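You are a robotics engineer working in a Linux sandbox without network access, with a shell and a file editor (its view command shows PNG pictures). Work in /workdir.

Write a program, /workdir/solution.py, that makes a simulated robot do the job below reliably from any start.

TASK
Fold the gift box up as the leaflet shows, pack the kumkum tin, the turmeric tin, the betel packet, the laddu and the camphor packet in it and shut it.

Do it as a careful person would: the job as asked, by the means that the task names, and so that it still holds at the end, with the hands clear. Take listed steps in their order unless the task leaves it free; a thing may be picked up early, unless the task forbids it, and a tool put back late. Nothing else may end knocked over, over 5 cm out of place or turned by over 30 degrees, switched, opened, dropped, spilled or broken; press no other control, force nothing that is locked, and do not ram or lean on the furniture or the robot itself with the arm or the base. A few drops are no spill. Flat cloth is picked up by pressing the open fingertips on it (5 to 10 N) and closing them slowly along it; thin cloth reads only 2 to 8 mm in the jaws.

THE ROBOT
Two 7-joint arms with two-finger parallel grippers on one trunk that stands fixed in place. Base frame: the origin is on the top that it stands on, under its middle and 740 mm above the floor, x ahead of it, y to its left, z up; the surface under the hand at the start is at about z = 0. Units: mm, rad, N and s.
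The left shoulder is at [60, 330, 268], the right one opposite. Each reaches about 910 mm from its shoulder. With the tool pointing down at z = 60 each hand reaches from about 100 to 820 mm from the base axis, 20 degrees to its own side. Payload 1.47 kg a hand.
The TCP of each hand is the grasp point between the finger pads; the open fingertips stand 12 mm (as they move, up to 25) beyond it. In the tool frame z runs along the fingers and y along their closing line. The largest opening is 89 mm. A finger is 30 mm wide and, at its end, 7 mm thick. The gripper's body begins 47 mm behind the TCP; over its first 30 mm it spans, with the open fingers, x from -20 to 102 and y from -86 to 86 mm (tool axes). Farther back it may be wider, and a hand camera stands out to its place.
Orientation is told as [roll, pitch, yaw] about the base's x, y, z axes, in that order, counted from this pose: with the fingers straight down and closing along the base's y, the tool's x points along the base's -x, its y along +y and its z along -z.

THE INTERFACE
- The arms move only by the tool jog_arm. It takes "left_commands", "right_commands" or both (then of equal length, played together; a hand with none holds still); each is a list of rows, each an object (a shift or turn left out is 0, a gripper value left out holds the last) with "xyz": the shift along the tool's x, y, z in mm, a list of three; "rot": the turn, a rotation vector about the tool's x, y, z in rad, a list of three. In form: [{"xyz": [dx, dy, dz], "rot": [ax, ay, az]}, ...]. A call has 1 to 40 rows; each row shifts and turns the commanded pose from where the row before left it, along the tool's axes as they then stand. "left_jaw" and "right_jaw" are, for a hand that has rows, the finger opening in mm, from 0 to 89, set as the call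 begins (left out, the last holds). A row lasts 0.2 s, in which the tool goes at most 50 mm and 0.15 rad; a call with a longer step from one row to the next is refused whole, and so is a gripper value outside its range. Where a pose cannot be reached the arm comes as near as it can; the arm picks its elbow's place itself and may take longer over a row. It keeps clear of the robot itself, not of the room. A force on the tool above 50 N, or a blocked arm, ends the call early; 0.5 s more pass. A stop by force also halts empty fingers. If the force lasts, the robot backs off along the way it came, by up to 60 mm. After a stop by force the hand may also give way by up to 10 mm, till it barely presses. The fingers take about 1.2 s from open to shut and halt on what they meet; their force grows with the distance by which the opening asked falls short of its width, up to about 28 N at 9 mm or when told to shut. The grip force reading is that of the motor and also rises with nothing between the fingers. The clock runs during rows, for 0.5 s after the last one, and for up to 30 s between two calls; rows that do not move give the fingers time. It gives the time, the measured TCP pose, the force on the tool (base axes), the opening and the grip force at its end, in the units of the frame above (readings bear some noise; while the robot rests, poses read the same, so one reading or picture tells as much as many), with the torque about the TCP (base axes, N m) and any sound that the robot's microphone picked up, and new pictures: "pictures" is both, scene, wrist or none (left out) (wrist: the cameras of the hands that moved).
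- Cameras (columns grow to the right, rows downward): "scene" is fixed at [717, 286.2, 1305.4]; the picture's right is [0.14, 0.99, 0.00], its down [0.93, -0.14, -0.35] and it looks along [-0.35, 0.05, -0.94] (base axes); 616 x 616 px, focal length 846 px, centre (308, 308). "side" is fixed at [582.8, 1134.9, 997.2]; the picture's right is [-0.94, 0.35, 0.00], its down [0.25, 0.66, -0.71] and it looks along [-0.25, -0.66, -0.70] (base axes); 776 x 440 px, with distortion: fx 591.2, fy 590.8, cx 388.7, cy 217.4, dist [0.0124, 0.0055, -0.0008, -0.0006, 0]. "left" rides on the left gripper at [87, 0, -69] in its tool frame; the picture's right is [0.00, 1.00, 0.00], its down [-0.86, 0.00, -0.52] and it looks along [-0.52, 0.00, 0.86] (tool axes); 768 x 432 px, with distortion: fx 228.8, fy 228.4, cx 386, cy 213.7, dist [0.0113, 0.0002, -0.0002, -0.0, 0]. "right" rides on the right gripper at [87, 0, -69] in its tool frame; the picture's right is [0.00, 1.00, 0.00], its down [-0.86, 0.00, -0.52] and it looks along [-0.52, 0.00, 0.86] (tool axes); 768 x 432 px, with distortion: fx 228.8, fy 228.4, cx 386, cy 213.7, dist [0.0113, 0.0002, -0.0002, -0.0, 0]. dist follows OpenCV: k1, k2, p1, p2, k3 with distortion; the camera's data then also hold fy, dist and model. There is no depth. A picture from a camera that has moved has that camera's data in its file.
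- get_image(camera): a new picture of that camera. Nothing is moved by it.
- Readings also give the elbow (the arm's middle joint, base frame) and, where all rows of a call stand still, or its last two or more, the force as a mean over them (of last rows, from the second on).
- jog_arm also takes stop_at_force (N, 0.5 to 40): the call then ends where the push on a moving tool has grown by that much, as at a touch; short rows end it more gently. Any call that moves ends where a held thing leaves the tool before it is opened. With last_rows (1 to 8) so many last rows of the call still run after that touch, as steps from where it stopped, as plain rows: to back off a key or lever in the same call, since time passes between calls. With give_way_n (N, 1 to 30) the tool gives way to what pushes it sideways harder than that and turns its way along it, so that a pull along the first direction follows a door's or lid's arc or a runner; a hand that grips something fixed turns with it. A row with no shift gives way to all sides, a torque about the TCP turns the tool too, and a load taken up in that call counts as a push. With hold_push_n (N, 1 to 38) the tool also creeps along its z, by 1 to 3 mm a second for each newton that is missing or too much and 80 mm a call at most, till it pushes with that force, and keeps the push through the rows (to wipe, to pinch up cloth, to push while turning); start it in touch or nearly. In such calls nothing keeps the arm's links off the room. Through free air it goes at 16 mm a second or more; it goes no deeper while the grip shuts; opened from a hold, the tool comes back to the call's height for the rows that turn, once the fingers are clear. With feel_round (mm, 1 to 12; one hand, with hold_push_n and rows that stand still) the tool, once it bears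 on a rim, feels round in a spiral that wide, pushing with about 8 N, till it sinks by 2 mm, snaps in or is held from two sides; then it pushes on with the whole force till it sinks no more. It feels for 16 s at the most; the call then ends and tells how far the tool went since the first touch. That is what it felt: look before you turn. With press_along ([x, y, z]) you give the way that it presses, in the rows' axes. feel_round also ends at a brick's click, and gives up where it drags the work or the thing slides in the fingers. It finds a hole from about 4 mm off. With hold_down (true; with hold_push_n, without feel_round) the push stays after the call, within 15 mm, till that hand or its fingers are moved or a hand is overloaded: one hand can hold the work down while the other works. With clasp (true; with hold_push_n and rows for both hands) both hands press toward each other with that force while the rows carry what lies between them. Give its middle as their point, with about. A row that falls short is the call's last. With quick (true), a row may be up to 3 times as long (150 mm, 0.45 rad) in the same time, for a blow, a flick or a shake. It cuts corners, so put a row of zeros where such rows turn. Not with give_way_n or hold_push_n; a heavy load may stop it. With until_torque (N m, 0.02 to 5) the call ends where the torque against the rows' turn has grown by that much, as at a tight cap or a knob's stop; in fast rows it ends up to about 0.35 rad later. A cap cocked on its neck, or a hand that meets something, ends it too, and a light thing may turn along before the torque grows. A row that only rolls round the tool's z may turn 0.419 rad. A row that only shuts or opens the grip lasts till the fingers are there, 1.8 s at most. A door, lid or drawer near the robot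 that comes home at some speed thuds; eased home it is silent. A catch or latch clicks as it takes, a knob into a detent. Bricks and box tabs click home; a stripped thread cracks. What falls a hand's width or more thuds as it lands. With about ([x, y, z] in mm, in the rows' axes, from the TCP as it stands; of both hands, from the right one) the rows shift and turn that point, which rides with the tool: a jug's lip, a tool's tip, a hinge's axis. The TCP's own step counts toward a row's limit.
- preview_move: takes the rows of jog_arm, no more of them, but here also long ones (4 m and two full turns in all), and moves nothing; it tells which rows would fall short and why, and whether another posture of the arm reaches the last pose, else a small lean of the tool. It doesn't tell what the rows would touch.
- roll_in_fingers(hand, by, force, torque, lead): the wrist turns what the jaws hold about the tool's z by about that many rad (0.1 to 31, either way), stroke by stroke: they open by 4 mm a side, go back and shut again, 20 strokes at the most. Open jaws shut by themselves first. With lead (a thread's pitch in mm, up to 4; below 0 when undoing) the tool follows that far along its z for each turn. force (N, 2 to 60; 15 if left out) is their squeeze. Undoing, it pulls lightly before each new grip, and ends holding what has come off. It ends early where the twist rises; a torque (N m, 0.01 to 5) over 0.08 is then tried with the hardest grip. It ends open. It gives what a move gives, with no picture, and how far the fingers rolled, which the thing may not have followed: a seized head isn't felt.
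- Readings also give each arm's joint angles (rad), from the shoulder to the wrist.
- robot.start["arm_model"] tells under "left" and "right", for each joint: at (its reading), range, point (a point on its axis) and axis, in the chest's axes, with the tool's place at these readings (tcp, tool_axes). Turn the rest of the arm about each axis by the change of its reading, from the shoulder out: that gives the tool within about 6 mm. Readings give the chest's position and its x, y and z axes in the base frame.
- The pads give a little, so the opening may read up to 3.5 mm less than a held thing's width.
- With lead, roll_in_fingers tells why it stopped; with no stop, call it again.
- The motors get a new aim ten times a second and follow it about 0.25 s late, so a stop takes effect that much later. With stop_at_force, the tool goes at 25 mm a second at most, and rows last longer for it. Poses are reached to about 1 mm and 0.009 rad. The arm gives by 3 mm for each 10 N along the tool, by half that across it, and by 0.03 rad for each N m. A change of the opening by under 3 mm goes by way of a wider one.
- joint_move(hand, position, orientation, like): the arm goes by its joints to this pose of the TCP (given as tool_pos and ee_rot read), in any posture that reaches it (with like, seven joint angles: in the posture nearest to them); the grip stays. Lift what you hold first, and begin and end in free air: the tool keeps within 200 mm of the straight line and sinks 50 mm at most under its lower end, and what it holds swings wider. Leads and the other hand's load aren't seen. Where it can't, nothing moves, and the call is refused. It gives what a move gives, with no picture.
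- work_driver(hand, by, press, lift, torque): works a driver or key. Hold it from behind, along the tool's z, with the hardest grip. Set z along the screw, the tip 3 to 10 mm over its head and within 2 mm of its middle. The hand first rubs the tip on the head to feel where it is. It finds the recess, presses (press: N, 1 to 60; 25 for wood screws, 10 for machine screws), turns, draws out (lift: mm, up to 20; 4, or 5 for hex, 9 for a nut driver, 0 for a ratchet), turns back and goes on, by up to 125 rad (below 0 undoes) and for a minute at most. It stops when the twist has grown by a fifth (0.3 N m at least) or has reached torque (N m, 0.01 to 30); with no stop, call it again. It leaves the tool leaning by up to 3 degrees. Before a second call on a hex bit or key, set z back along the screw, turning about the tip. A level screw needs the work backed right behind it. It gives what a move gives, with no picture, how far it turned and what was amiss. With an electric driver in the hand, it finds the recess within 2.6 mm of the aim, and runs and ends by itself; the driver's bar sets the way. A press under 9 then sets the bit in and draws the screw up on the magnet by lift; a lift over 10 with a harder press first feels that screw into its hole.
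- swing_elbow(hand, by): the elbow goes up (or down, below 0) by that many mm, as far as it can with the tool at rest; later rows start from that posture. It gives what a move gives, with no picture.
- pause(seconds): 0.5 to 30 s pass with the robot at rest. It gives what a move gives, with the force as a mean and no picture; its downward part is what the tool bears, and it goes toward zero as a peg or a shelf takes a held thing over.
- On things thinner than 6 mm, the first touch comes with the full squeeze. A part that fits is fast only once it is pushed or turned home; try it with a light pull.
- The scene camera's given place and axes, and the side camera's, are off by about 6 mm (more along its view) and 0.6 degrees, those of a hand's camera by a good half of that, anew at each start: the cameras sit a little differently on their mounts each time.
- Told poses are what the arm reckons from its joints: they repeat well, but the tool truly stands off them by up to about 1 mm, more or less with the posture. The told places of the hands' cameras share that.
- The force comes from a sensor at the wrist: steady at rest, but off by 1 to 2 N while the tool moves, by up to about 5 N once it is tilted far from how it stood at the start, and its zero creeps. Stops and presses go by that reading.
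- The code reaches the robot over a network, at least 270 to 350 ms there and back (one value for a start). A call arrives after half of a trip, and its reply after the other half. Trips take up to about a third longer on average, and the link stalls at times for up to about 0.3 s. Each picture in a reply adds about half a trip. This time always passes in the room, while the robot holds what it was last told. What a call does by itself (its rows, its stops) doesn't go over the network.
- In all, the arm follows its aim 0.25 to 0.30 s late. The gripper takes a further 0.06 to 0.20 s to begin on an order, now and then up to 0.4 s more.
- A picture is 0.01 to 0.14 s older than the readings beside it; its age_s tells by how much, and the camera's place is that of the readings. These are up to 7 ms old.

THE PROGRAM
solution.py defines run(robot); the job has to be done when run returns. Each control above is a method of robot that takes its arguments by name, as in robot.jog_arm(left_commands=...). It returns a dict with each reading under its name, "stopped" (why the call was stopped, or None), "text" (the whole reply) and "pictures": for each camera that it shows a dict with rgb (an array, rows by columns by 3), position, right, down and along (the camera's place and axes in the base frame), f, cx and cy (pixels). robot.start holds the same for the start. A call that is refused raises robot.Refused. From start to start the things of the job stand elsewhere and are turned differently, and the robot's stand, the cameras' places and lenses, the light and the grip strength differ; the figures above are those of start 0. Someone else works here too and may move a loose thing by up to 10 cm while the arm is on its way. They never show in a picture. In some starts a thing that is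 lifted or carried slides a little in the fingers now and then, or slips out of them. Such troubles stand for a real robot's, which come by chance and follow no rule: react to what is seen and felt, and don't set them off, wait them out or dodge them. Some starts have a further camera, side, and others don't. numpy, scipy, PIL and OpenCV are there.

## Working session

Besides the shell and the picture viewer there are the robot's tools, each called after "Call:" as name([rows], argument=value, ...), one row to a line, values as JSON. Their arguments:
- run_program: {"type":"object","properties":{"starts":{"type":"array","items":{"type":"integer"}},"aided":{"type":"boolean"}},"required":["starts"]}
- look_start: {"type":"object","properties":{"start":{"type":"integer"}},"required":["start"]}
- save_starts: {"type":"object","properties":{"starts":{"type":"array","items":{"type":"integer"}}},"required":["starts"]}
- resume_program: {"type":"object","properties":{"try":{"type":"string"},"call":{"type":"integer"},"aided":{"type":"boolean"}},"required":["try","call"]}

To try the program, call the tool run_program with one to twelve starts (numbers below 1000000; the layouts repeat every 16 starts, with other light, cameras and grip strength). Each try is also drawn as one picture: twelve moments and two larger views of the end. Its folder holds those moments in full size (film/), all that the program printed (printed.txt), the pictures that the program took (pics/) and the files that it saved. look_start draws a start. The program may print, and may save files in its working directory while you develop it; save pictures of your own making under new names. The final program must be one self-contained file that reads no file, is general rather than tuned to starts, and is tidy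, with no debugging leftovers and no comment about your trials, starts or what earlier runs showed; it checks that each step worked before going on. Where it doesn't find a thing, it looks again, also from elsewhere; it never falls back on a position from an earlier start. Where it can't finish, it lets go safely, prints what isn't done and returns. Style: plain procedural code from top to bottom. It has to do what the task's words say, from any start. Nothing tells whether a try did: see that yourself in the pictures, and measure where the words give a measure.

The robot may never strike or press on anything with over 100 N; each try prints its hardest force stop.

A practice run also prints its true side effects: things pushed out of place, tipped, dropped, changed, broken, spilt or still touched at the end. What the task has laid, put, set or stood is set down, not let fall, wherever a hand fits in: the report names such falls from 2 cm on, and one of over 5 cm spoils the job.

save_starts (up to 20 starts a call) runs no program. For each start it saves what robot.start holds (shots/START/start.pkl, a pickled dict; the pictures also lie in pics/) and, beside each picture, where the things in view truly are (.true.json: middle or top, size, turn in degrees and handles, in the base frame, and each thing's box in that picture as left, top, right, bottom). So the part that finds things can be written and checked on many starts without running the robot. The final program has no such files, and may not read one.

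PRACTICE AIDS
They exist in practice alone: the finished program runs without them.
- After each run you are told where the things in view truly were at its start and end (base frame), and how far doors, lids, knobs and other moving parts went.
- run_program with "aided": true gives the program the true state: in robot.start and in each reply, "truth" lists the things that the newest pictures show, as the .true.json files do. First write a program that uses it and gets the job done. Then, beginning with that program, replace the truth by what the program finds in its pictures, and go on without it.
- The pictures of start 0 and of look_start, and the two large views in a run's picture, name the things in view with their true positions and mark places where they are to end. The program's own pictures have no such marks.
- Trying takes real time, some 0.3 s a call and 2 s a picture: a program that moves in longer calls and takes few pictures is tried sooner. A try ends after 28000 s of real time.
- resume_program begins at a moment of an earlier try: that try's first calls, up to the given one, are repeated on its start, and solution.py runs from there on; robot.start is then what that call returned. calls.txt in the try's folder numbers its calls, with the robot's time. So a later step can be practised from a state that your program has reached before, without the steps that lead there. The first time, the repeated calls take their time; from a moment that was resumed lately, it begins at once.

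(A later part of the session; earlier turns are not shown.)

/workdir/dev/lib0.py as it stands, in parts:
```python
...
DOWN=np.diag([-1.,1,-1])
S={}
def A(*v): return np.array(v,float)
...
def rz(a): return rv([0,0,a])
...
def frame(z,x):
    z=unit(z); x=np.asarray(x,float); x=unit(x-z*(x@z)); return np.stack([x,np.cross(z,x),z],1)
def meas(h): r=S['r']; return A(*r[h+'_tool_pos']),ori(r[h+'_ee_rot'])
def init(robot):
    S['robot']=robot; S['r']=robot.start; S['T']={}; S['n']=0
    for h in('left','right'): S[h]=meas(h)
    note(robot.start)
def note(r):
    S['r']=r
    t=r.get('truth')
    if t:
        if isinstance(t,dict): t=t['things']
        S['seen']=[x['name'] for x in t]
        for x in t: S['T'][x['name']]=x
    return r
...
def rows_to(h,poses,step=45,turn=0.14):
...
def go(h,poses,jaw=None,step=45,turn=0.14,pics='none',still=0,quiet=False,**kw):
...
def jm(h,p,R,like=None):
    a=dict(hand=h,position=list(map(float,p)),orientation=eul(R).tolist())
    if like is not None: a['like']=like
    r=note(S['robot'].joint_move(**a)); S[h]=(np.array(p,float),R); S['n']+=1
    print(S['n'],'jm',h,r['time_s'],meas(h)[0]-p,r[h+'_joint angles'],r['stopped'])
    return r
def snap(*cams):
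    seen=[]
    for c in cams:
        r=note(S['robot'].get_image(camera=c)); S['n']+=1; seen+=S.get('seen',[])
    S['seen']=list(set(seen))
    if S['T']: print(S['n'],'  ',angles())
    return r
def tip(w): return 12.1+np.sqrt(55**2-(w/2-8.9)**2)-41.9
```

Call:
resume_program(try="007_start9", call=14, aided=true)

```text
start 9: the program ran to its end; ended at 69 s after 15 calls; force stops 0; side effects: gift box is still touched; picture: runs/010_start9/film.png
truly, at the start (base frame, mm): gift box middle [259.0, -12.0, 2.0], turned 70.0 degrees; kumkum tin middle [186.0, -224.0, 19.0], turned -106.0 degrees; gift box inside top [257.0, -11.0, 3.0], turned 70.0 degrees; turmeric tin middle [186.0, -307.0, 19.0], turned -102.0 degrees; betel packet middle [342.0, -236.0, 19.0], turned -94.0 degrees; laddu middle [262.0, -272.0, 24.0], turned -98.0 degrees; camphor packet middle [337.0, -323.0, 19.0], turned -90.0 degrees; gift box inner wall middle [397.0, -62.0, 2.0], turned to -0.0 degrees (shut 90.0, open 0.0); gift box wall top middle [370.0, -52.0, 2.0], turned to -0.0 degrees (shut 90.0, open 0.0); gift box front wall middle [343.0, -43.0, 2.0], turned to -0.0 degrees (shut 90.0, open 0.0); gift box right front ear middle [387.0, 77.0, 2.0], turned to -0.0 degrees (shut 90.0, open 0.0); gift box left front ear middle [300.0, -162.0, 2.0], turned to -0.0 degrees (shut 90.0, open 0.0); gift box right side middle [302.0, 108.0, 2.0], turned to 0.0 degrees (shut 90.0, open 0.0); gift box left side middle [215.0, -131.0, 2.0], turned to 0.0 degrees (shut 90.0, open 0.0); purple felt board middle [262.0, -272.0, 5.0], turned -96.0 degrees; gift box back wall middle [174.0, 19.0, 2.0], turned to -0.0 degrees (shut 90.0, open 0.0)
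truly, at the end (base frame, mm): gift box middle [260.0, -12.0, 2.0], turned 70.0 degrees; kumkum tin middle [186.0, -224.0, 19.0], turned -106.0 degrees; gift box inside top [258.0, -11.0, 3.0], turned 70.0 degrees; turmeric tin middle [186.0, -307.0, 19.0], turned -102.0 degrees; betel packet middle [342.0, -236.0, 19.0], turned -94.0 degrees; laddu middle [262.0, -272.0, 24.0], turned -98.0 degrees; camphor packet middle [337.0, -323.0, 19.0], turned -90.0 degrees; gift box left side middle [216.0, -131.0, 2.0], turned to 0.1 degrees (shut 90.0, open 0.0); gift box right side middle [304.0, 108.0, 5.0], turned to 6.9 degrees (shut 90.0, open 0.0); gift box left front ear middle [301.0, -162.0, 2.0], turned to 0.0 degrees (shut 90.0, open 0.0); gift box left back ear middle [133.0, -100.0, 2.0], turned to 0.1 degrees (shut 90.0, open 0.0); gift box right back ear middle [220.0, 138.0, 5.0], turned to 0.0 degrees (shut 90.0, open 0.0); gift box right front ear middle [388.0, 76.0, 5.0], turned to 0.0 degrees (shut 90.0, open 0.0); gift box front wall middle [344.0, -43.0, 2.0], turned to 0.0 degrees (shut 90.0, open 0.0); gift box back wall middle [176.0, 19.0, 2.0], turned to 0.0 degrees (shut 90.0, open 0.0); gift box wall top middle [371.0, -53.0, 2.0], turned to -0.0 degrees (shut 90.0, open 0.0)
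truly, parts that move: gift box inner wall turns from 90 (shut) to 0 (open) degrees: -0 at the start, -0 to -0 on the way, -0 at the end; gift box wall top turns from 90 (shut) to 0 (open) degrees: -0 at the start, -0 to -0 on the way, -0 at the end; gift box front wall turns from 90 (shut) to 0 (open) degrees: -0 at the start, -0 to -0 on the way, 0 at the end; gift box right front ear turns from 90 (shut) to 0 (open) degrees: -0 at the start, -0 to -0 on the way, 0 at the end; gift box left front ear turns from 90 (shut) to 0 (open) degrees: -0 at the start, -0 to -0 on the way, 0 at the end; gift box right side turns from 90 (shut) to 0 (open) degrees: 0 at the start, 0 to 20.1 on the way, 6.9 at the end; gift box left side turns from 90 (shut) to 0 (open) degrees: 0 at the start, 0 to 0.1 on the way, 0.1 at the end; gift box back wall turns from 90 (shut) to 0 (open) degrees: -0 at the start, -0 to 0.1 on the way, 0 at the end
1 right t 40.0 err [ 0.3  0.2 -0.4] rerr 0.002 pos [235.9 -77.3  27.1] F [-4.5, -3.4, 16.5] w 0.0 stop  []
   tip [155.    0.5   0.2] F [-0.3  1.4  2.4] 0.0 R [-69.6  -0.5  27.1] [-4.6  3.4 16. ]
   tip [153.3   0.7   0.3] F [-0.1  1.1  1.3] 0.0 R [-69.5  -0.6  27.1] [-4.5  3.4 16.1]
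   tip [152.9   0.5   0.2] F [1.8 0.9 0.4] 0.0 R [-69.5  -0.7  27.1] [-4.5  3.2 16. ]
   tip [152.9   0.5   0.2] F [ 3.6 -0.8 -0.2] 0.0 R [-69.5  -0.7  27.1] [-4.5  3.2 16. ]
   tip [152.7   0.1   0.1] F [ 5.5 -0.4  0.9] -0.0 R [-69.5  -0.7  27.1] [-4.3  3.1 16. ]
   tip [152.5   0.4   2.3] F [ 5.9 -0.4 -0.5] 2.4 R [-69.5  -0.7  27.1] [-4.4  3.  16. ]
   tip [152.2   0.3   4.5] F [ 5.9 -0.8 -1. ] 4.8 R [-69.5  -0.7  27.1] [-4.3  3.  16.1]
   tip [151.4   0.4   9.2] F [ 6.8 -0.1 -0.8] 9.9 R [-69.3  -0.8  27.1] [-4.1  2.7 16.1]
   tip [150.    0.1  13.8] F [ 5.6  0.1 -1.7] 14.8 R [-69.4  -0.9  27.1] [-4.4  2.5 16.1]
   tip [148.3  -0.2  18.4] F [ 6.4  0.7 -1.2] 20.1 R [-69.5  -0.9  27.1] [-4.1  1.6 15.4]
   tip [142.6   0.6  25.7] F [-0.   0.3  0.2] 6.9 R [-69.5  -1.   27.1] [-4.2  1.8 15.6]
   tip [138.9   0.3  31.3] F [ 0.6 -0.1  0.1] 6.9 R [-69.4  -1.   27.1] [-3.9  1.6 15.6]
15    box [260.0, -12.0, 2.0] yaw 70.0 tilt 0 | bw=0 fw=0 lbe=0 lfe=0 ls=0 rbe=0 rfe=0 rs=7 wt=-0
```

```bash
cd /workdir; cat > dev/e5.py <<'E'
def run(robot):
    init(robot)
    c,B=A(259.8,-12,0),rz(np.radians(70))
    W=lambda *v:c+B@A(*v)
    D=lambda *v:B@A(*v)
    def Rl(a): return frame(D(-np.sin(a),0,-np.cos(a)),D(0,-1,0))
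    sg=np.sign(Rl(0)[:,1]@D(1,0,0))
    off=A(0,sg*44.4,tip(88.8))
    def P(x,z,a): return (W(x,0,z)-Rl(a)@off,Rl(a))
    def rep(s=''):
        m,M=meas('left'); print(s,'   tip',B.T@(m+M@off-c),'F',B.T@A(*S['r']['left_contact_force']), S['T'].get('gift box right side',{}).get('now'),'R',B.T@(meas('right')[0]-c),B.T@A(*S['r']['right_contact_force']))
    go('left',[P(165,30,0.7),P(165,6,0.7),P(154,5.5,0.7)],step=5,quiet=True);rep()
    for x,z in ((148,5.5),(142,9),(135,17),(125,23),(115,26),(106,28)):
        go('left',[P(x,z,0.7)],step=2,still=3,quiet=True,pics='wrist');rep()
    go('left',[P(125,28,0.7)],step=5,still=3,quiet=True,pics='wrist');rep('back')
    for x,z in ((100,30),(95,30)):
        go('left',[P(x,z,0.7)],step=3,still=3,quiet=True,pics='wrist');rep()
        go('left',[P(125,28,0.7)],step=5,still=3,quiet=True,pics='wrist');rep('back')
    go('left',[P(95,30,0.7)],step=3,still=3,quiet=True,pics='wrist');rep()
    note(robot.pause(seconds=20)); rep('held')
    go('left',[P(125,28,0.7)],step=5,still=3,quiet=True,pics='wrist');rep('back')
    note(robot.pause(seconds=20)); snap('left','right')
E
cat dev/lib0.py dev/e5.py > solution.py; tail -4 runs/010_start9/calls.txt
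```

```text
26 64.8 s jog_arm
27 67.5 s jog_arm
28 68.1 s get_image
29 68.7 s get_image
```

Call:
resume_program(try="010_start9", call=27, aided=true)

```text
start 9: the program ran to its end; ended at 154 s after 18 calls; force stops 0; side effects: gift box is still touched; picture: runs/011_start9/film.png
truly, at the start (base frame, mm): gift box middle [259.0, -12.0, 2.0], turned 70.0 degrees; kumkum tin middle [186.0, -224.0, 19.0], turned -106.0 degrees; gift box inside top [257.0, -11.0, 3.0], turned 70.0 degrees; turmeric tin middle [186.0, -307.0, 19.0], turned -102.0 degrees; betel packet middle [342.0, -236.0, 19.0], turned -94.0 degrees; laddu middle [262.0, -272.0, 24.0], turned -98.0 degrees; camphor packet middle [337.0, -323.0, 19.0], turned -90.0 degrees; gift box inner wall middle [397.0, -62.0, 2.0], turned to -0.0 degrees (shut 90.0, open 0.0); gift box wall top middle [370.0, -52.0, 2.0], turned to -0.0 degrees (shut 90.0, open 0.0); gift box front wall middle [343.0, -43.0, 2.0], turned to -0.0 degrees (shut 90.0, open 0.0); gift box right front ear middle [387.0, 77.0, 2.0], turned to -0.0 degrees (shut 90.0, open 0.0); gift box left front ear middle [300.0, -162.0, 2.0], turned to -0.0 degrees (shut 90.0, open 0.0); gift box right side middle [302.0, 108.0, 2.0], turned to 0.0 degrees (shut 90.0, open 0.0); gift box left side middle [215.0, -131.0, 2.0], turned to 0.0 degrees (shut 90.0, open 0.0); purple felt board middle [262.0, -272.0, 5.0], turned -96.0 degrees; gift box back wall middle [174.0, 19.0, 2.0], turned to -0.0 degrees (shut 90.0, open 0.0)
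truly, at the end (base frame, mm): gift box middle [261.0, -12.0, 2.0], turned 70.0 degrees; kumkum tin middle [186.0, -224.0, 19.0], turned -106.0 degrees; gift box inside top [259.0, -11.0, 3.0], turned 70.0 degrees; turmeric tin middle [186.0, -307.0, 19.0], turned -102.0 degrees; betel packet middle [342.0, -236.0, 19.0], turned -94.0 degrees; laddu middle [262.0, -272.0, 24.0], turned -98.0 degrees; camphor packet middle [337.0, -323.0, 19.0], turned -90.0 degrees; gift box right side middle [301.0, 96.0, 23.0], turned to 58.7 degrees (shut 90.0, open 0.0); gift box left side middle [217.0, -131.0, 2.0], turned to 0.2 degrees (shut 90.0, open 0.0); gift box right back ear middle [217.0, 127.0, 23.0], turned to 0.0 degrees (shut 90.0, open 0.0); gift box right front ear middle [385.0, 65.0, 23.0], turned to 0.0 degrees (shut 90.0, open 0.0); gift box left front ear middle [301.0, -162.0, 2.0], turned to -0.0 degrees (shut 90.0, open 0.0); gift box left back ear middle [133.0, -100.0, 2.0], turned to 0.1 degrees (shut 90.0, open 0.0); gift box front wall middle [345.0, -43.0, 2.0], turned to 0.0 degrees (shut 90.0, open 0.0); gift box back wall middle [177.0, 19.0, 2.0], turned to 0.1 degrees (shut 90.0, open 0.0); gift box wall top middle [372.0, -53.0, 2.0], turned to -0.0 degrees (shut 90.0, open 0.0)
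truly, parts that move: gift box inner wall turns from 90 (shut) to 0 (open) degrees: -0 at the start, -0 to -0 on the way, -0 at the end; gift box wall top turns from 90 (shut) to 0 (open) degrees: -0 at the start, -0 to -0 on the way, -0 at the end; gift box front wall turns from 90 (shut) to 0 (open) degrees: -0 at the start, -0 to -0 on the way, 0 at the end; gift box right front ear turns from 90 (shut) to 0 (open) degrees: -0 at the start, -0 to -0 on the way, 0 at the end; gift box left front ear turns from 90 (shut) to 0 (open) degrees: -0 at the start, -0 to -0 on the way, -0 at the end; gift box right side turns from 90 (shut) to 0 (open) degrees: 0 at the start, 0 to 100.7 on the way, 58.7 at the end; gift box left side turns from 90 (shut) to 0 (open) degrees: 0 at the start, 0 to 0.2 on the way, 0.2 at the end; gift box back wall turns from 90 (shut) to 0 (open) degrees: -0 at the start, -0 to 0.1 on the way, 0.1 at the end
    tip [154.3  -0.1   5.6] F [ 0.4 -0.1  0.5] 6.9 R [-69.2  -0.5  27.1] [-3.9  1.4 15.2]
    tip [150.7  -0.1   5.5] F [5.6 1.  0.7] 7.6 R [-69.2  -0.5  27.1] [-3.9  1.3 15.4]
    tip [144.4  -1.1   8.2] F [ 4.4 -0.4 -0.2] 16.5 R [-70.8  -1.2  26.9] [-5.7  0.3 14.2]
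    tip [137.5  -0.9  16.3] F [ 5.8  0.3 -0.9] 29.3 R [-70.8  -1.2  26.9] [-5.8  0.3 14.1]
    tip [127.2  -0.8  22.9] F [ 4.   0.2 -0.5] 43.5 R [-70.8  -1.2  26.9] [-5.3  0.1 14.2]
    tip [117.   -0.4  25.9] F [ 5.1  0.7 -0.1] 58.1 R [-70.8  -1.2  26.9] [-5.4  0.2 14.1]
    tip [108.8  -0.6  27.8] F [5.5 0.7 1.8] 73.3 R [-70.7  -1.1  26.9] [-5.3  0.2 14. ]
back    tip [125.2   0.1  27.4] F [ 0.8  0.3 -0.1] 49.4 R [-70.4  -1.1  26.9] [-5.6  1.4 17. ]
    tip [101.6  -1.   30.5] F [4.3 0.5 2.2] 88.4 R [-70.3  -1.2  26.9] [-5.7  1.  16.4]
back    tip [124.8  -0.2  27.8] F [-0.3 -0.   0. ] 50.7 R [-70.   -1.1  27. ] [-5.9  1.2 16.3]
    tip [96.3 -0.5 29.8] F [3.9 0.3 0.2] 100.0 R [-69.9  -1.2  27. ] [-5.8  1.  16.2]
back    tip [124.9   0.2  28.4] F [-0.  -0.2  0. ] 52.2 R [-69.8  -1.2  27. ] [-5.6  1.  16.3]
    tip [96.4 -0.7 29.6] F [ 3.9 -0.1 -0.4] 100.2 R [-69.7  -1.2  27. ] [-5.8  1.  16.2]
held    tip [96.3 -0.6 29.6] F [ 3.3 -0.4 -0.5] 100.7 R [-69.5  -1.4  27. ] [-5.4  0.8 15.7]
back    tip [125.2  -0.4  27.5] F [-0.2 -0.3 -0.1] 58.7 R [-69.4  -1.3  27. ] [-5.2  0.9 15.9]
16    box [261.0, -12.0, 2.0] yaw 70.0 tilt 0 | bw=0 fw=0 lbe=0 lfe=-0 ls=0 rbe=0 rfe=0 rs=59 wt=-0
```

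```bash
cd /workdir; cat > dev/e6.py <<'E'
def run(robot):
    init(robot)
    c,B=A(260.5,-12,0),rz(np.radians(70))
    W=lambda *v:c+B@A(*v)
    D=lambda *v:B@A(*v)
    def Rl(a): return frame(D(-np.sin(a),0,-np.cos(a)),D(0,-1,0))
    sg=np.sign(Rl(0)[:,1]@D(1,0,0))
    off=A(0,-sg*7,24.4)
    def P(x,z,a): return (W(x,0,z)-Rl(a)@off,Rl(a))
    def Q(deg,r=36):
        a=np.radians(deg); return P(101.6+r*np.cos(a)+1.5*np.sin(a),1.5+r*np.sin(a)-1.5*np.cos(a),0.6)
    def rep(s=''):
        m,M=meas('left'); print(s,'   tip',B.T@(m+M@off-c),'F',B.T@A(*S['r']['left_contact_force']), S['T'].get('gift box right side',{}).get('now'))
    go('left',[P(120,80,0.7),P(170,80,0.6)],quiet=True)
    go('left',[P(170,30,0.6)],jaw=0,still=6,quiet=True,pics='wrist');rep('free')
    for top in (115,130,145,160,175):
        go('left',[Q(d) for d in range(45,top+1,5)],step=5,still=1,quiet=True,pics='wrist');rep('top %d'%top)
        go('left',[Q(d) for d in range(top,44,-10)]+[P(150,25,0.6)],step=10,still=1,quiet=True,pics='wrist');rep('free')
    for k in range(3):
        robot.pause(seconds=10); snap('left')
E
cat dev/lib0.py dev/e6.py > solution.py; tail -8 runs/011_start9/calls.txt
```

```text
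38 100.7 s jog_arm
39 103.7 s jog_arm
40 107.6 s jog_arm
41 128.7 s pause
42 131.6 s jog_arm
43 152.7 s pause
44 153.1 s get_image
45 153.7 s get_image
```

Call:
resume_program(try="011_start9", call=39, aided=true)

```text
start 9: the program ran to its end; ended at 196 s after 18 calls; force stops 0; side effects: gift box is still touched; picture: runs/012_start9/film.png
truly, at the start (base frame, mm): gift box middle [259.0, -12.0, 2.0], turned 70.0 degrees; kumkum tin middle [186.0, -224.0, 19.0], turned -106.0 degrees; gift box inside top [257.0, -11.0, 3.0], turned 70.0 degrees; turmeric tin middle [186.0, -307.0, 19.0], turned -102.0 degrees; betel packet middle [342.0, -236.0, 19.0], turned -94.0 degrees; laddu middle [262.0, -272.0, 24.0], turned -98.0 degrees; camphor packet middle [337.0, -323.0, 19.0], turned -90.0 degrees; gift box inner wall middle [397.0, -62.0, 2.0], turned to -0.0 degrees (shut 90.0, open 0.0); gift box wall top middle [370.0, -52.0, 2.0], turned to -0.0 degrees (shut 90.0, open 0.0); gift box front wall middle [343.0, -43.0, 2.0], turned to -0.0 degrees (shut 90.0, open 0.0); gift box right front ear middle [387.0, 77.0, 2.0], turned to -0.0 degrees (shut 90.0, open 0.0); gift box left front ear middle [300.0, -162.0, 2.0], turned to -0.0 degrees (shut 90.0, open 0.0); gift box right side middle [302.0, 108.0, 2.0], turned to 0.0 degrees (shut 90.0, open 0.0); gift box left side middle [215.0, -131.0, 2.0], turned to 0.0 degrees (shut 90.0, open 0.0); purple felt board middle [262.0, -272.0, 5.0], turned -96.0 degrees; gift box back wall middle [174.0, 19.0, 2.0], turned to -0.0 degrees (shut 90.0, open 0.0)
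truly, at the end (base frame, mm): gift box middle [261.0, -12.0, 2.0], turned 70.0 degrees; kumkum tin middle [186.0, -224.0, 19.0], turned -106.0 degrees; gift box inside top [259.0, -11.0, 3.0], turned 70.0 degrees; turmeric tin middle [186.0, -307.0, 19.0], turned -102.0 degrees; betel packet middle [342.0, -236.0, 19.0], turned -94.0 degrees; laddu middle [262.0, -272.0, 24.0], turned -98.0 degrees; camphor packet middle [337.0, -323.0, 19.0], turned -90.0 degrees; gift box left side middle [217.0, -131.0, 2.0], turned to 0.2 degrees (shut 90.0, open 0.0); gift box right side middle [296.0, 84.0, 27.0], turned to 90.0 degrees (shut 90.0, open 0.0); gift box right back ear middle [225.0, 129.0, 27.0], turned to -39.2 degrees (shut 90.0, open 0.0); gift box right front ear middle [381.0, 72.0, 27.0], turned to -39.2 degrees (shut 90.0, open 0.0); gift box left front ear middle [301.0, -162.0, 2.0], turned to -0.0 degrees (shut 90.0, open 0.0); gift box left back ear middle [133.0, -100.0, 2.0], turned to 0.1 degrees (shut 90.0, open 0.0); gift box front wall middle [345.0, -43.0, 2.0], turned to 0.0 degrees (shut 90.0, open 0.0); gift box back wall middle [177.0, 20.0, 2.0], turned to 0.1 degrees (shut 90.0, open 0.0); gift box wall top middle [372.0, -53.0, 2.0], turned to -0.0 degrees (shut 90.0, open 0.0)
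truly, parts that move: gift box inner wall turns from 90 (shut) to 0 (open) degrees: -0 at the start, -0 to -0 on the way, -0 at the end; gift box wall top turns from 90 (shut) to 0 (open) degrees: -0 at the start, -0 to -0 on the way, -0 at the end; gift box front wall turns from 90 (shut) to 0 (open) degrees: -0 at the start, -0 to -0 on the way, 0 at the end; gift box right front ear turns from 90 (shut) to 0 (open) degrees: -0 at the start, -78.5 to -0 on the way, -39.2 at the end; gift box left front ear turns from 90 (shut) to 0 (open) degrees: -0 at the start, -0 to -0 on the way, -0 at the end; gift box right side turns from 90 (shut) to 0 (open) degrees: 0 at the start, 0 to 161.2 on the way, 90 at the end; gift box left side turns from 90 (shut) to 0 (open) degrees: 0 at the start, 0 to 0.2 on the way, 0.2 at the end; gift box back wall turns from 90 (shut) to 0 (open) degrees: -0 at the start, -0 to 0.1 on the way, 0.1 at the end
free    tip [170.    0.1  29.8] F [0.3 0.  0. ] 52.2
top 115    tip [88.4 -0.7 34.9] F [ 2.8 -0.1  1. ] 110.6
free    tip [150.3   0.   24.6] F [-0.4 -0.5  0. ] 58.7
top 130    tip [80.8 -0.7 30.9] F [ 1.7 -1.5  2.2] 125.5
free    tip [150.4  -0.   25.1] F [ 0.  -0.4  0. ] 66.8
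top 145    tip [75.4 -0.5 25.6] F [3.7 1.3 8.2] 138.0
free    tip [151.2   0.2  25.4] F [-0.2 -0.3 -0.2] 75.0
top 160    tip [72.1 -0.6 21.1] F [ 8.9  7.6 25.2] 148.1
free    tip [151.6  -0.6  26. ] F [-0.1 -0.1  0.1] 82.6
top 175    tip [69.3 -0.6 15.3] F [ 8.1  9.8 35.5] 161.2
free    tip [151.7  -0.1  26.1] F [-0.1  0.1 -0.2] 90.0
13    box [261.0, -12.0, 2.0] yaw 70.0 tilt 0 | bw=0 fw=0 lbe=0 lfe=-0 ls=0 rbe=-39 rfe=-39 rs=90 wt=-0
14    box [261.0, -12.0, 2.0] yaw 70.0 tilt 0 | bw=0 fw=0 lbe=0 lfe=-0 ls=0 rbe=-39 rfe=-39 rs=90 wt=-0
15    box [261.0, -12.0, 2.0] yaw 70.0 tilt 0 | bw=0 fw=0 lbe=0 lfe=-0 ls=0 rbe=-39 rfe=-39 rs=90 wt=-0
```

```bash
cd /workdir; python3 - <<'E'
s=open('dev/e6.py').read()
s=s[:s.index("    for top in")]+'''    for d in (55,60,65,70,80,90,100):
        go('left',[Q(d+4)],step=5,still=5,quiet=True,pics='wrist');rep('reload')
    for d in (90,80,70,60):
        go('left',[Q(d+4)],step=5,still=5,quiet=True,pics='wrist');rep('unload')
    for T in (5,10,30,60):
        go('left',[Q(d) for d in range(64,105,10)],step=10,still=1,quiet=True)
        for k in range(max(1,T//30)): r=note(robot.pause(seconds=min(T,30)))
        rep('held %d'%T)
        go('left',[Q(d) for d in range(104,44,-10)]+[P(150,25,0.6)],step=10,still=1,quiet=True,pics='wrist');rep('free')
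'''
open('dev/e7.py','w').write(s)
E
cat dev/lib0.py dev/e7.py > solution.py
```

```text
(no output)
```

Call:
resume_program(try="011_start9", call=39, aided=true)

```text
start 9: the program ran to its end; ended at 270 s after 26 calls; force stops 0; side effects: gift box is still touched; picture: runs/013_start9/film.png
truly, at the start (base frame, mm): gift box middle [259.0, -12.0, 2.0], turned 70.0 degrees; kumkum tin middle [186.0, -224.0, 19.0], turned -106.0 degrees; gift box inside top [257.0, -11.0, 3.0], turned 70.0 degrees; turmeric tin middle [186.0, -307.0, 19.0], turned -102.0 degrees; betel packet middle [342.0, -236.0, 19.0], turned -94.0 degrees; laddu middle [262.0, -272.0, 24.0], turned -98.0 degrees; camphor packet middle [337.0, -323.0, 19.0], turned -90.0 degrees; gift box inner wall middle [397.0, -62.0, 2.0], turned to -0.0 degrees (shut 90.0, open 0.0); gift box wall top middle [370.0, -52.0, 2.0], turned to -0.0 degrees (shut 90.0, open 0.0); gift box front wall middle [343.0, -43.0, 2.0], turned to -0.0 degrees (shut 90.0, open 0.0); gift box right front ear middle [387.0, 77.0, 2.0], turned to -0.0 degrees (shut 90.0, open 0.0); gift box left front ear middle [300.0, -162.0, 2.0], turned to -0.0 degrees (shut 90.0, open 0.0); gift box right side middle [302.0, 108.0, 2.0], turned to 0.0 degrees (shut 90.0, open 0.0); gift box left side middle [215.0, -131.0, 2.0], turned to 0.0 degrees (shut 90.0, open 0.0); purple felt board middle [262.0, -272.0, 5.0], turned -96.0 degrees; gift box back wall middle [174.0, 19.0, 2.0], turned to -0.0 degrees (shut 90.0, open 0.0)
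truly, at the end (base frame, mm): gift box middle [261.0, -12.0, 2.0], turned 70.0 degrees; kumkum tin middle [186.0, -224.0, 19.0], turned -106.0 degrees; gift box inside top [259.0, -11.0, 3.0], turned 70.0 degrees; turmeric tin middle [186.0, -307.0, 19.0], turned -102.0 degrees; betel packet middle [342.0, -236.0, 19.0], turned -94.0 degrees; laddu middle [262.0, -272.0, 24.0], turned -98.0 degrees; camphor packet middle [337.0, -323.0, 19.0], turned -90.0 degrees; gift box right side middle [300.0, 96.0, 23.0], turned to 58.5 degrees (shut 90.0, open 0.0); gift box left side middle [217.0, -131.0, 2.0], turned to 0.2 degrees (shut 90.0, open 0.0); gift box right front ear middle [385.0, 65.0, 23.0], turned to 0.0 degrees (shut 90.0, open 0.0); gift box right back ear middle [216.0, 127.0, 23.0], turned to 0.0 degrees (shut 90.0, open 0.0); gift box left front ear middle [301.0, -162.0, 2.0], turned to -0.0 degrees (shut 90.0, open 0.0); gift box left back ear middle [133.0, -100.0, 2.0], turned to 0.1 degrees (shut 90.0, open 0.0); gift box front wall middle [345.0, -43.0, 2.0], turned to 0.0 degrees (shut 90.0, open 0.0); gift box back wall middle [176.0, 19.0, 2.0], turned to 0.1 degrees (shut 90.0, open 0.0); gift box wall top middle [372.0, -53.0, 2.0], turned to -0.0 degrees (shut 90.0, open 0.0)
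truly, parts that move: gift box inner wall turns from 90 (shut) to 0 (open) degrees: -0 at the start, -0 to -0 on the way, -0 at the end; gift box wall top turns from 90 (shut) to 0 (open) degrees: -0 at the start, -0 to -0 on the way, -0 at the end; gift box front wall turns from 90 (shut) to 0 (open) degrees: -0 at the start, -0 to -0 on the way, 0 at the end; gift box right front ear turns from 90 (shut) to 0 (open) degrees: -0 at the start, -0 to -0 on the way, 0 at the end; gift box left front ear turns from 90 (shut) to 0 (open) degrees: -0 at the start, -0 to -0 on the way, -0 at the end; gift box right side turns from 90 (shut) to 0 (open) degrees: 0 at the start, 0 to 100.8 on the way, 58.5 at the end; gift box left side turns from 90 (shut) to 0 (open) degrees: 0 at the start, 0 to 0.2 on the way, 0.2 at the end; gift box back wall turns from 90 (shut) to 0 (open) degrees: -0 at the start, -0 to 0.1 on the way, 0.1 at the end
free    tip [170.    0.1  29.8] F [0.3 0.  0. ] 52.2
reload    tip [122.1   0.3  31.6] F [ 0.5 -0.1  0. ] 65.1
reload    tip [119.3  -0.6  32.8] F [ 0.5 -0.2 -0.3] 69.0
reload    tip [116.   -0.1  34.6] F [ 0.3 -0.1 -0.2] 73.6
reload    tip [113.2  -0.4  35.6] F [ 1.2 -0.9  0.2] 77.5
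reload    tip [107.4  -0.2  36.8] F [ 1.2  0.5 -0.1] 85.0
reload    tip [100.9  -0.3  37.4] F [ 2.   0.5 -0.5] 93.1
reload    tip [95.2 -0.8 37.1] F [ 2.5 -1.  -0.4] 100.5
unload    tip [101.2  -0.2  37.5] F [ 1.5 -1.4  0.2] 92.7
unload    tip [107.3   0.   37. ] F [ 1.3 -0.7  0.5] 85.2
unload    tip [113.5  -0.   35.4] F [0.8 0.6 0.2] 77.4
unload    tip [118.9  -0.5  32.8] F [-0.1 -0.3  0. ] 69.9
held 5    tip [95.  -0.2 37. ] F [ 1.6 -0.8  0. ] 100.8
free    tip [150.8   0.   24.5] F [ 0.   0.2 -0.1] 58.5
held 10    tip [95.5 -0.1 37.1] F [ 2.1 -0.2  0.2] 100.1
free    tip [150.7  -0.4  25.2] F [-0.4  0.3 -0.5] 58.5
held 30    tip [95.5 -0.2 37. ] F [ 1.8 -0.1  0. ] 100.3
free    tip [151.4  -0.2  25.1] F [ 0.1 -0.3  0.1] 58.5
held 60    tip [95.6  0.1 37.3] F [2.3 0.1 1. ] 100.2
free    tip [151.2  -0.5  25.2] F [-0.4 -0.4  0.3] 58.5
```

```bash
cd /workdir; cat > dev/e8.py <<'E'
def run(robot):
    init(robot)
    def pv(h,poses):
        rows,_=rows_to(h,poses,4000,10)
        r=robot.preview_move(**{h+'_commands':rows})
        return r
    def V(yaw): return rz(np.radians(yaw))@DOWN
    t0=time.time()
    jm('right',A(400,-500,250),V(90))
    jm('left',A(350,100,150),V(-90))
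    r=pv('left',[(A(350,100,30),V(-90)),(A(200,0,30),V(-90))]+[(A(x,0,30),V(-90)) for x in range(160,20,-20)])
    print({k:v for k,v in r.items() if k!='text'}); print(r['text'])
    for name,c,d,yaw in (('own front',A(60,330,30),A(1,0,0),-90),('own front cam out',A(60,330,30),A(1,0,0),180),('own inner',A(60,330,30),A(0.5,-.866,0),-150),('other',A(60,-330,30),A(0.707,0.707,0),-90),('other',A(60,-330,30),A(0.707,0.707,0),0)):
        r=pv('left',[(c+d*350+A(0,0,100),V((yaw-90)/2 if yaw<180 else -135))]+[(c+d*k,V(yaw)) for k in range(300,80,-20)])
        print(name,'rows 2.. = 300,280..',r['text'][-700:])
    jm('right',A(350,-100,60),V(90))
    for yaw in (-90,0):
        r=pv('left',[(A(350,y,60),V(yaw)) for y in range(120,-100,-20)])
        print('tool-tool y: 220,200..',r['text'][-700:])
    r=pv('left',[(A(580,150,60),V(-90))]+[(A(x,-100,60),V(-90)) for x in range(570,350,-20)])
    print('tool-tool x: row2 220,200..',r['text'][-700:])
    snap('scene','side','left','right')
    print(time.time()-t0)
E
cat dev/lib0.py dev/e8.py > solution.py
```

```text
(no output)
```

Call:
run_program(starts=[9])

```text
start 9: the program ran to its end; ended at 16 s after 16 calls; force stops 0; side effects: none; picture: runs/014_start9/film.png
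truly, at the start (base frame, mm): gift box middle [259.0, -12.0, 2.0], turned 70.0 degrees; kumkum tin middle [186.0, -224.0, 19.0], turned -106.0 degrees; gift box inside top [257.0, -11.0, 3.0], turned 70.0 degrees; turmeric tin middle [186.0, -307.0, 19.0], turned -102.0 degrees; betel packet middle [342.0, -236.0, 19.0], turned -94.0 degrees; laddu middle [262.0, -272.0, 24.0], turned -98.0 degrees; camphor packet middle [337.0, -323.0, 19.0], turned -90.0 degrees; gift box inner wall middle [397.0, -62.0, 2.0], turned to -0.0 degrees (shut 90.0, open 0.0); gift box wall top middle [370.0, -52.0, 2.0], turned to -0.0 degrees (shut 90.0, open 0.0); gift box front wall middle [343.0, -43.0, 2.0], turned to -0.0 degrees (shut 90.0, open 0.0); gift box right front ear middle [387.0, 77.0, 2.0], turned to -0.0 degrees (shut 90.0, open 0.0); gift box left front ear middle [300.0, -162.0, 2.0], turned to -0.0 degrees (shut 90.0, open 0.0); gift box right side middle [302.0, 108.0, 2.0], turned to 0.0 degrees (shut 90.0, open 0.0); gift box left side middle [215.0, -131.0, 2.0], turned to 0.0 degrees (shut 90.0, open 0.0); purple felt board middle [262.0, -272.0, 5.0], turned -96.0 degrees; gift box back wall middle [174.0, 19.0, 2.0], turned to -0.0 degrees (shut 90.0, open 0.0)
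truly, at the end (base frame, mm): gift box middle [259.0, -12.0, 2.0], turned 70.0 degrees; kumkum tin middle [186.0, -224.0, 19.0], turned -106.0 degrees; gift box inside top [257.0, -11.0, 3.0], turned 70.0 degrees; turmeric tin middle [186.0, -307.0, 19.0], turned -102.0 degrees; betel packet middle [342.0, -236.0, 19.0], turned -94.0 degrees; laddu middle [262.0, -272.0, 24.0], turned -98.0 degrees; camphor packet middle [337.0, -323.0, 19.0], turned -90.0 degrees; gift box wall top middle [370.0, -52.0, 2.0], turned to -0.0 degrees (shut 90.0, open 0.0); gift box front wall middle [343.0, -43.0, 2.0], turned to -0.0 degrees (shut 90.0, open 0.0); gift box inner wall middle [397.0, -62.0, 2.0], turned to -0.0 degrees (shut 90.0, open 0.0); gift box left front ear middle [300.0, -162.0, 2.0], turned to -0.0 degrees (shut 90.0, open 0.0); gift box left side middle [215.0, -131.0, 2.0], turned to 0.0 degrees (shut 90.0, open 0.0); gift box right front ear middle [387.0, 77.0, 2.0], turned to -0.0 degrees (shut 90.0, open 0.0); gift box right side middle [302.0, 108.0, 2.0], turned to 0.0 degrees (shut 90.0, open 0.0); purple felt board middle [262.0, -272.0, 5.0], turned -96.0 degrees; gift box right back ear middle [218.0, 138.0, 2.0], turned to 0.0 degrees (shut 90.0, open 0.0)
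truly, parts that move: gift box inner wall turns from 90 (shut) to 0 (open) degrees: -0 at the start, -0 to -0 on the way, -0 at the end; gift box wall top turns from 90 (shut) to 0 (open) degrees: -0 at the start, -0 to -0 on the way, -0 at the end; gift box front wall turns from 90 (shut) to 0 (open) degrees: -0 at the start, -0 to -0 on the way, -0 at the end; gift box right front ear turns from 90 (shut) to 0 (open) degrees: -0 at the start, -0 to -0 on the way, -0 at the end; gift box left front ear turns from 90 (shut) to 0 (open) degrees: -0 at the start, -0 to -0 on the way, -0 at the end; gift box right side turns from 90 (shut) to 0 (open) degrees: 0 at the start, 0 to 0 on the way, 0 at the end; gift box left side turns from 90 (shut) to 0 (open) degrees: 0 at the start, 0 to 0 on the way, 0 at the end; gift box back wall turns from 90 (shut) to 0 (open) degrees: -0 at the start, -0 to -0 on the way, -0 at the end
.243] None
2 jm left 7.8 [-0.4  0.4  0.3] [-0.791, -1.004, 1.267, 2.431, 0.977, 1.328, 1.477] None
{'stopped': None, 'left hand would fall short': "row 6, 7, 8, 9 (row 6: the arm would meet the robot's body; short by 18.0 mm and 0.0 rad; no clear posture reaches the last pose from here)", 'pictures': {}}
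left hand would fall short: row 6, 7, 8, 9 (row 6: the arm would meet the robot's body; short by 18.0 mm and 0.0 rad; no clear posture reaches the last pose from here)
own front rows 2.. = 300,280.. left hand would fall short: row 8, 9, 10, 11, 12 (row 8: the arm would meet the robot's body; short by 16.0 mm and 0.0 rad; no clear posture reaches the last pose from here)
own front cam out rows 2.. = 300,280.. left hand would fall short: row 8, 9, 10, 11, 12 (row 8: the arm would meet the robot's body; short by 16.0 mm and 0.0 rad; no clear posture reaches the last pose from here; it does with the tool turned by [-0.367, 0.367, 0.0] rad about the base axes)
own inner rows 2.. = 300,280.. left hand would fall short: row 8, 9, 10, 11, 12 (row 8: the arm would meet the robot's body; short by 16.0 mm and 0.0 rad; no clear posture reaches the last pose from here)
other rows 2.. = 300,280.. left hand would fall short: row 11, 12 (row 11: the arm would meet the other arm; short by 9.0 mm and 0.0 rad; no clear posture reaches the last pose from here)
other rows 2.. = 300,280.. left hand would fall short: row 2, 3, 4, 5, 6, 7, 8, 9, 10, 11, 12 (row 2: the arm would meet the robot's body; short by 62.0 mm and 0.419 rad; no clear posture reaches the last pose from here)
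3 jm right 12.6 [-0.5  0.4 -0.3] [0.578, -0.002, 0.094, 2.608, 0.002, 0.536, 2.243] None
tool-tool y: 220,200.. left hand would fall short: row 9, 10, 11 (row 9: the arm would meet the other arm; short by 20.0 mm and 0.0 rad; no clear posture reaches the last pose from here; it does with the tool turned by [0.0, 0.524, 0.0] rad about the base axes)
tool-tool y: 220,200.. left hand would fall short: row 6, 7, 8, 9, 10, 11 (row 6: the arm would meet the robot's body; short by 20.0 mm and 0.0 rad; no clear posture reaches the last pose from here; it does with the tool turned by [-0.524, 0.0, 0.0] rad about the base axes)
tool-tool x: row2 220,200.. left hand would fall short: row 9, 10, 11, 12 (row 9: the arm would meet the other arm; short by 20.0 mm and 0.0 rad; no clear posture reaches the last pose from here; it does with the tool turned by [0.0, 0.524, 0.0] rad about the base axes)
22.621421813964844
```

Call:
save_starts(starts=[16,17,18,19,20,21,22,23,24,25,26,27,28,29,30,31])

```text
shots/16: start.pkl, pics/000_scene.true.json, pics/000_right.true.json, pics/000_left.true.json, pics/000_side.true.json
shots/17: start.pkl, pics/000_scene.true.json, pics/000_right.true.json, pics/000_left.true.json, pics/000_side.true.json
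shots/18: start.pkl, pics/000_scene.true.json, pics/000_right.true.json, pics/000_left.true.json, pics/000_side.true.json
shots/19: start.pkl, pics/000_scene.true.json, pics/000_right.true.json, pics/000_left.true.json, pics/000_side.true.json
shots/20: start.pkl, pics/000_scene.true.json, pics/000_right.true.json, pics/000_left.true.json, pics/000_side.true.json
shots/21: start.pkl, pics/000_scene.true.json, pics/000_right.true.json, pics/000_left.true.json, pics/000_side.true.json
shots/22: start.pkl, pics/000_scene.true.json, pics/000_right.true.json, pics/000_left.true.json, pics/000_side.true.json
shots/23: start.pkl, pics/000_scene.true.json, pics/000_right.true.json, pics/000_left.true.json, pics/000_side.true.json
shots/24: start.pkl, pics/000_scene.true.json, pics/000_right.true.json, pics/000_left.true.json, pics/000_side.true.json
shots/25: start.pkl, pics/000_scene.true.json, pics/000_right.true.json, pics/000_left.true.json, pics/000_side.true.json
shots/26: start.pkl, pics/000_scene.true.json, pics/000_right.true.json, pics/000_left.true.json, pics/000_side.true.json
shots/27: start.pkl, pics/000_scene.true.json, pics/000_right.true.json, pics/000_left.true.json, pics/000_side.true.json
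shots/28: start.pkl, pics/000_scene.true.json, pics/000_right.true.json, pics/000_left.true.json, pics/000_side.true.json
shots/29: start.pkl, pics/000_scene.true.json, pics/000_right.true.json, pics/000_left.true.json, pics/000_side.true.json
shots/30: start.pkl, pics/000_scene.true.json, pics/000_right.true.json, pics/000_left.true.json, pics/000_side.true.json
shots/31: start.pkl, pics/000_scene.true.json, pics/000_right.true.json, pics/000_left.true.json, pics/000_side.true.json
```

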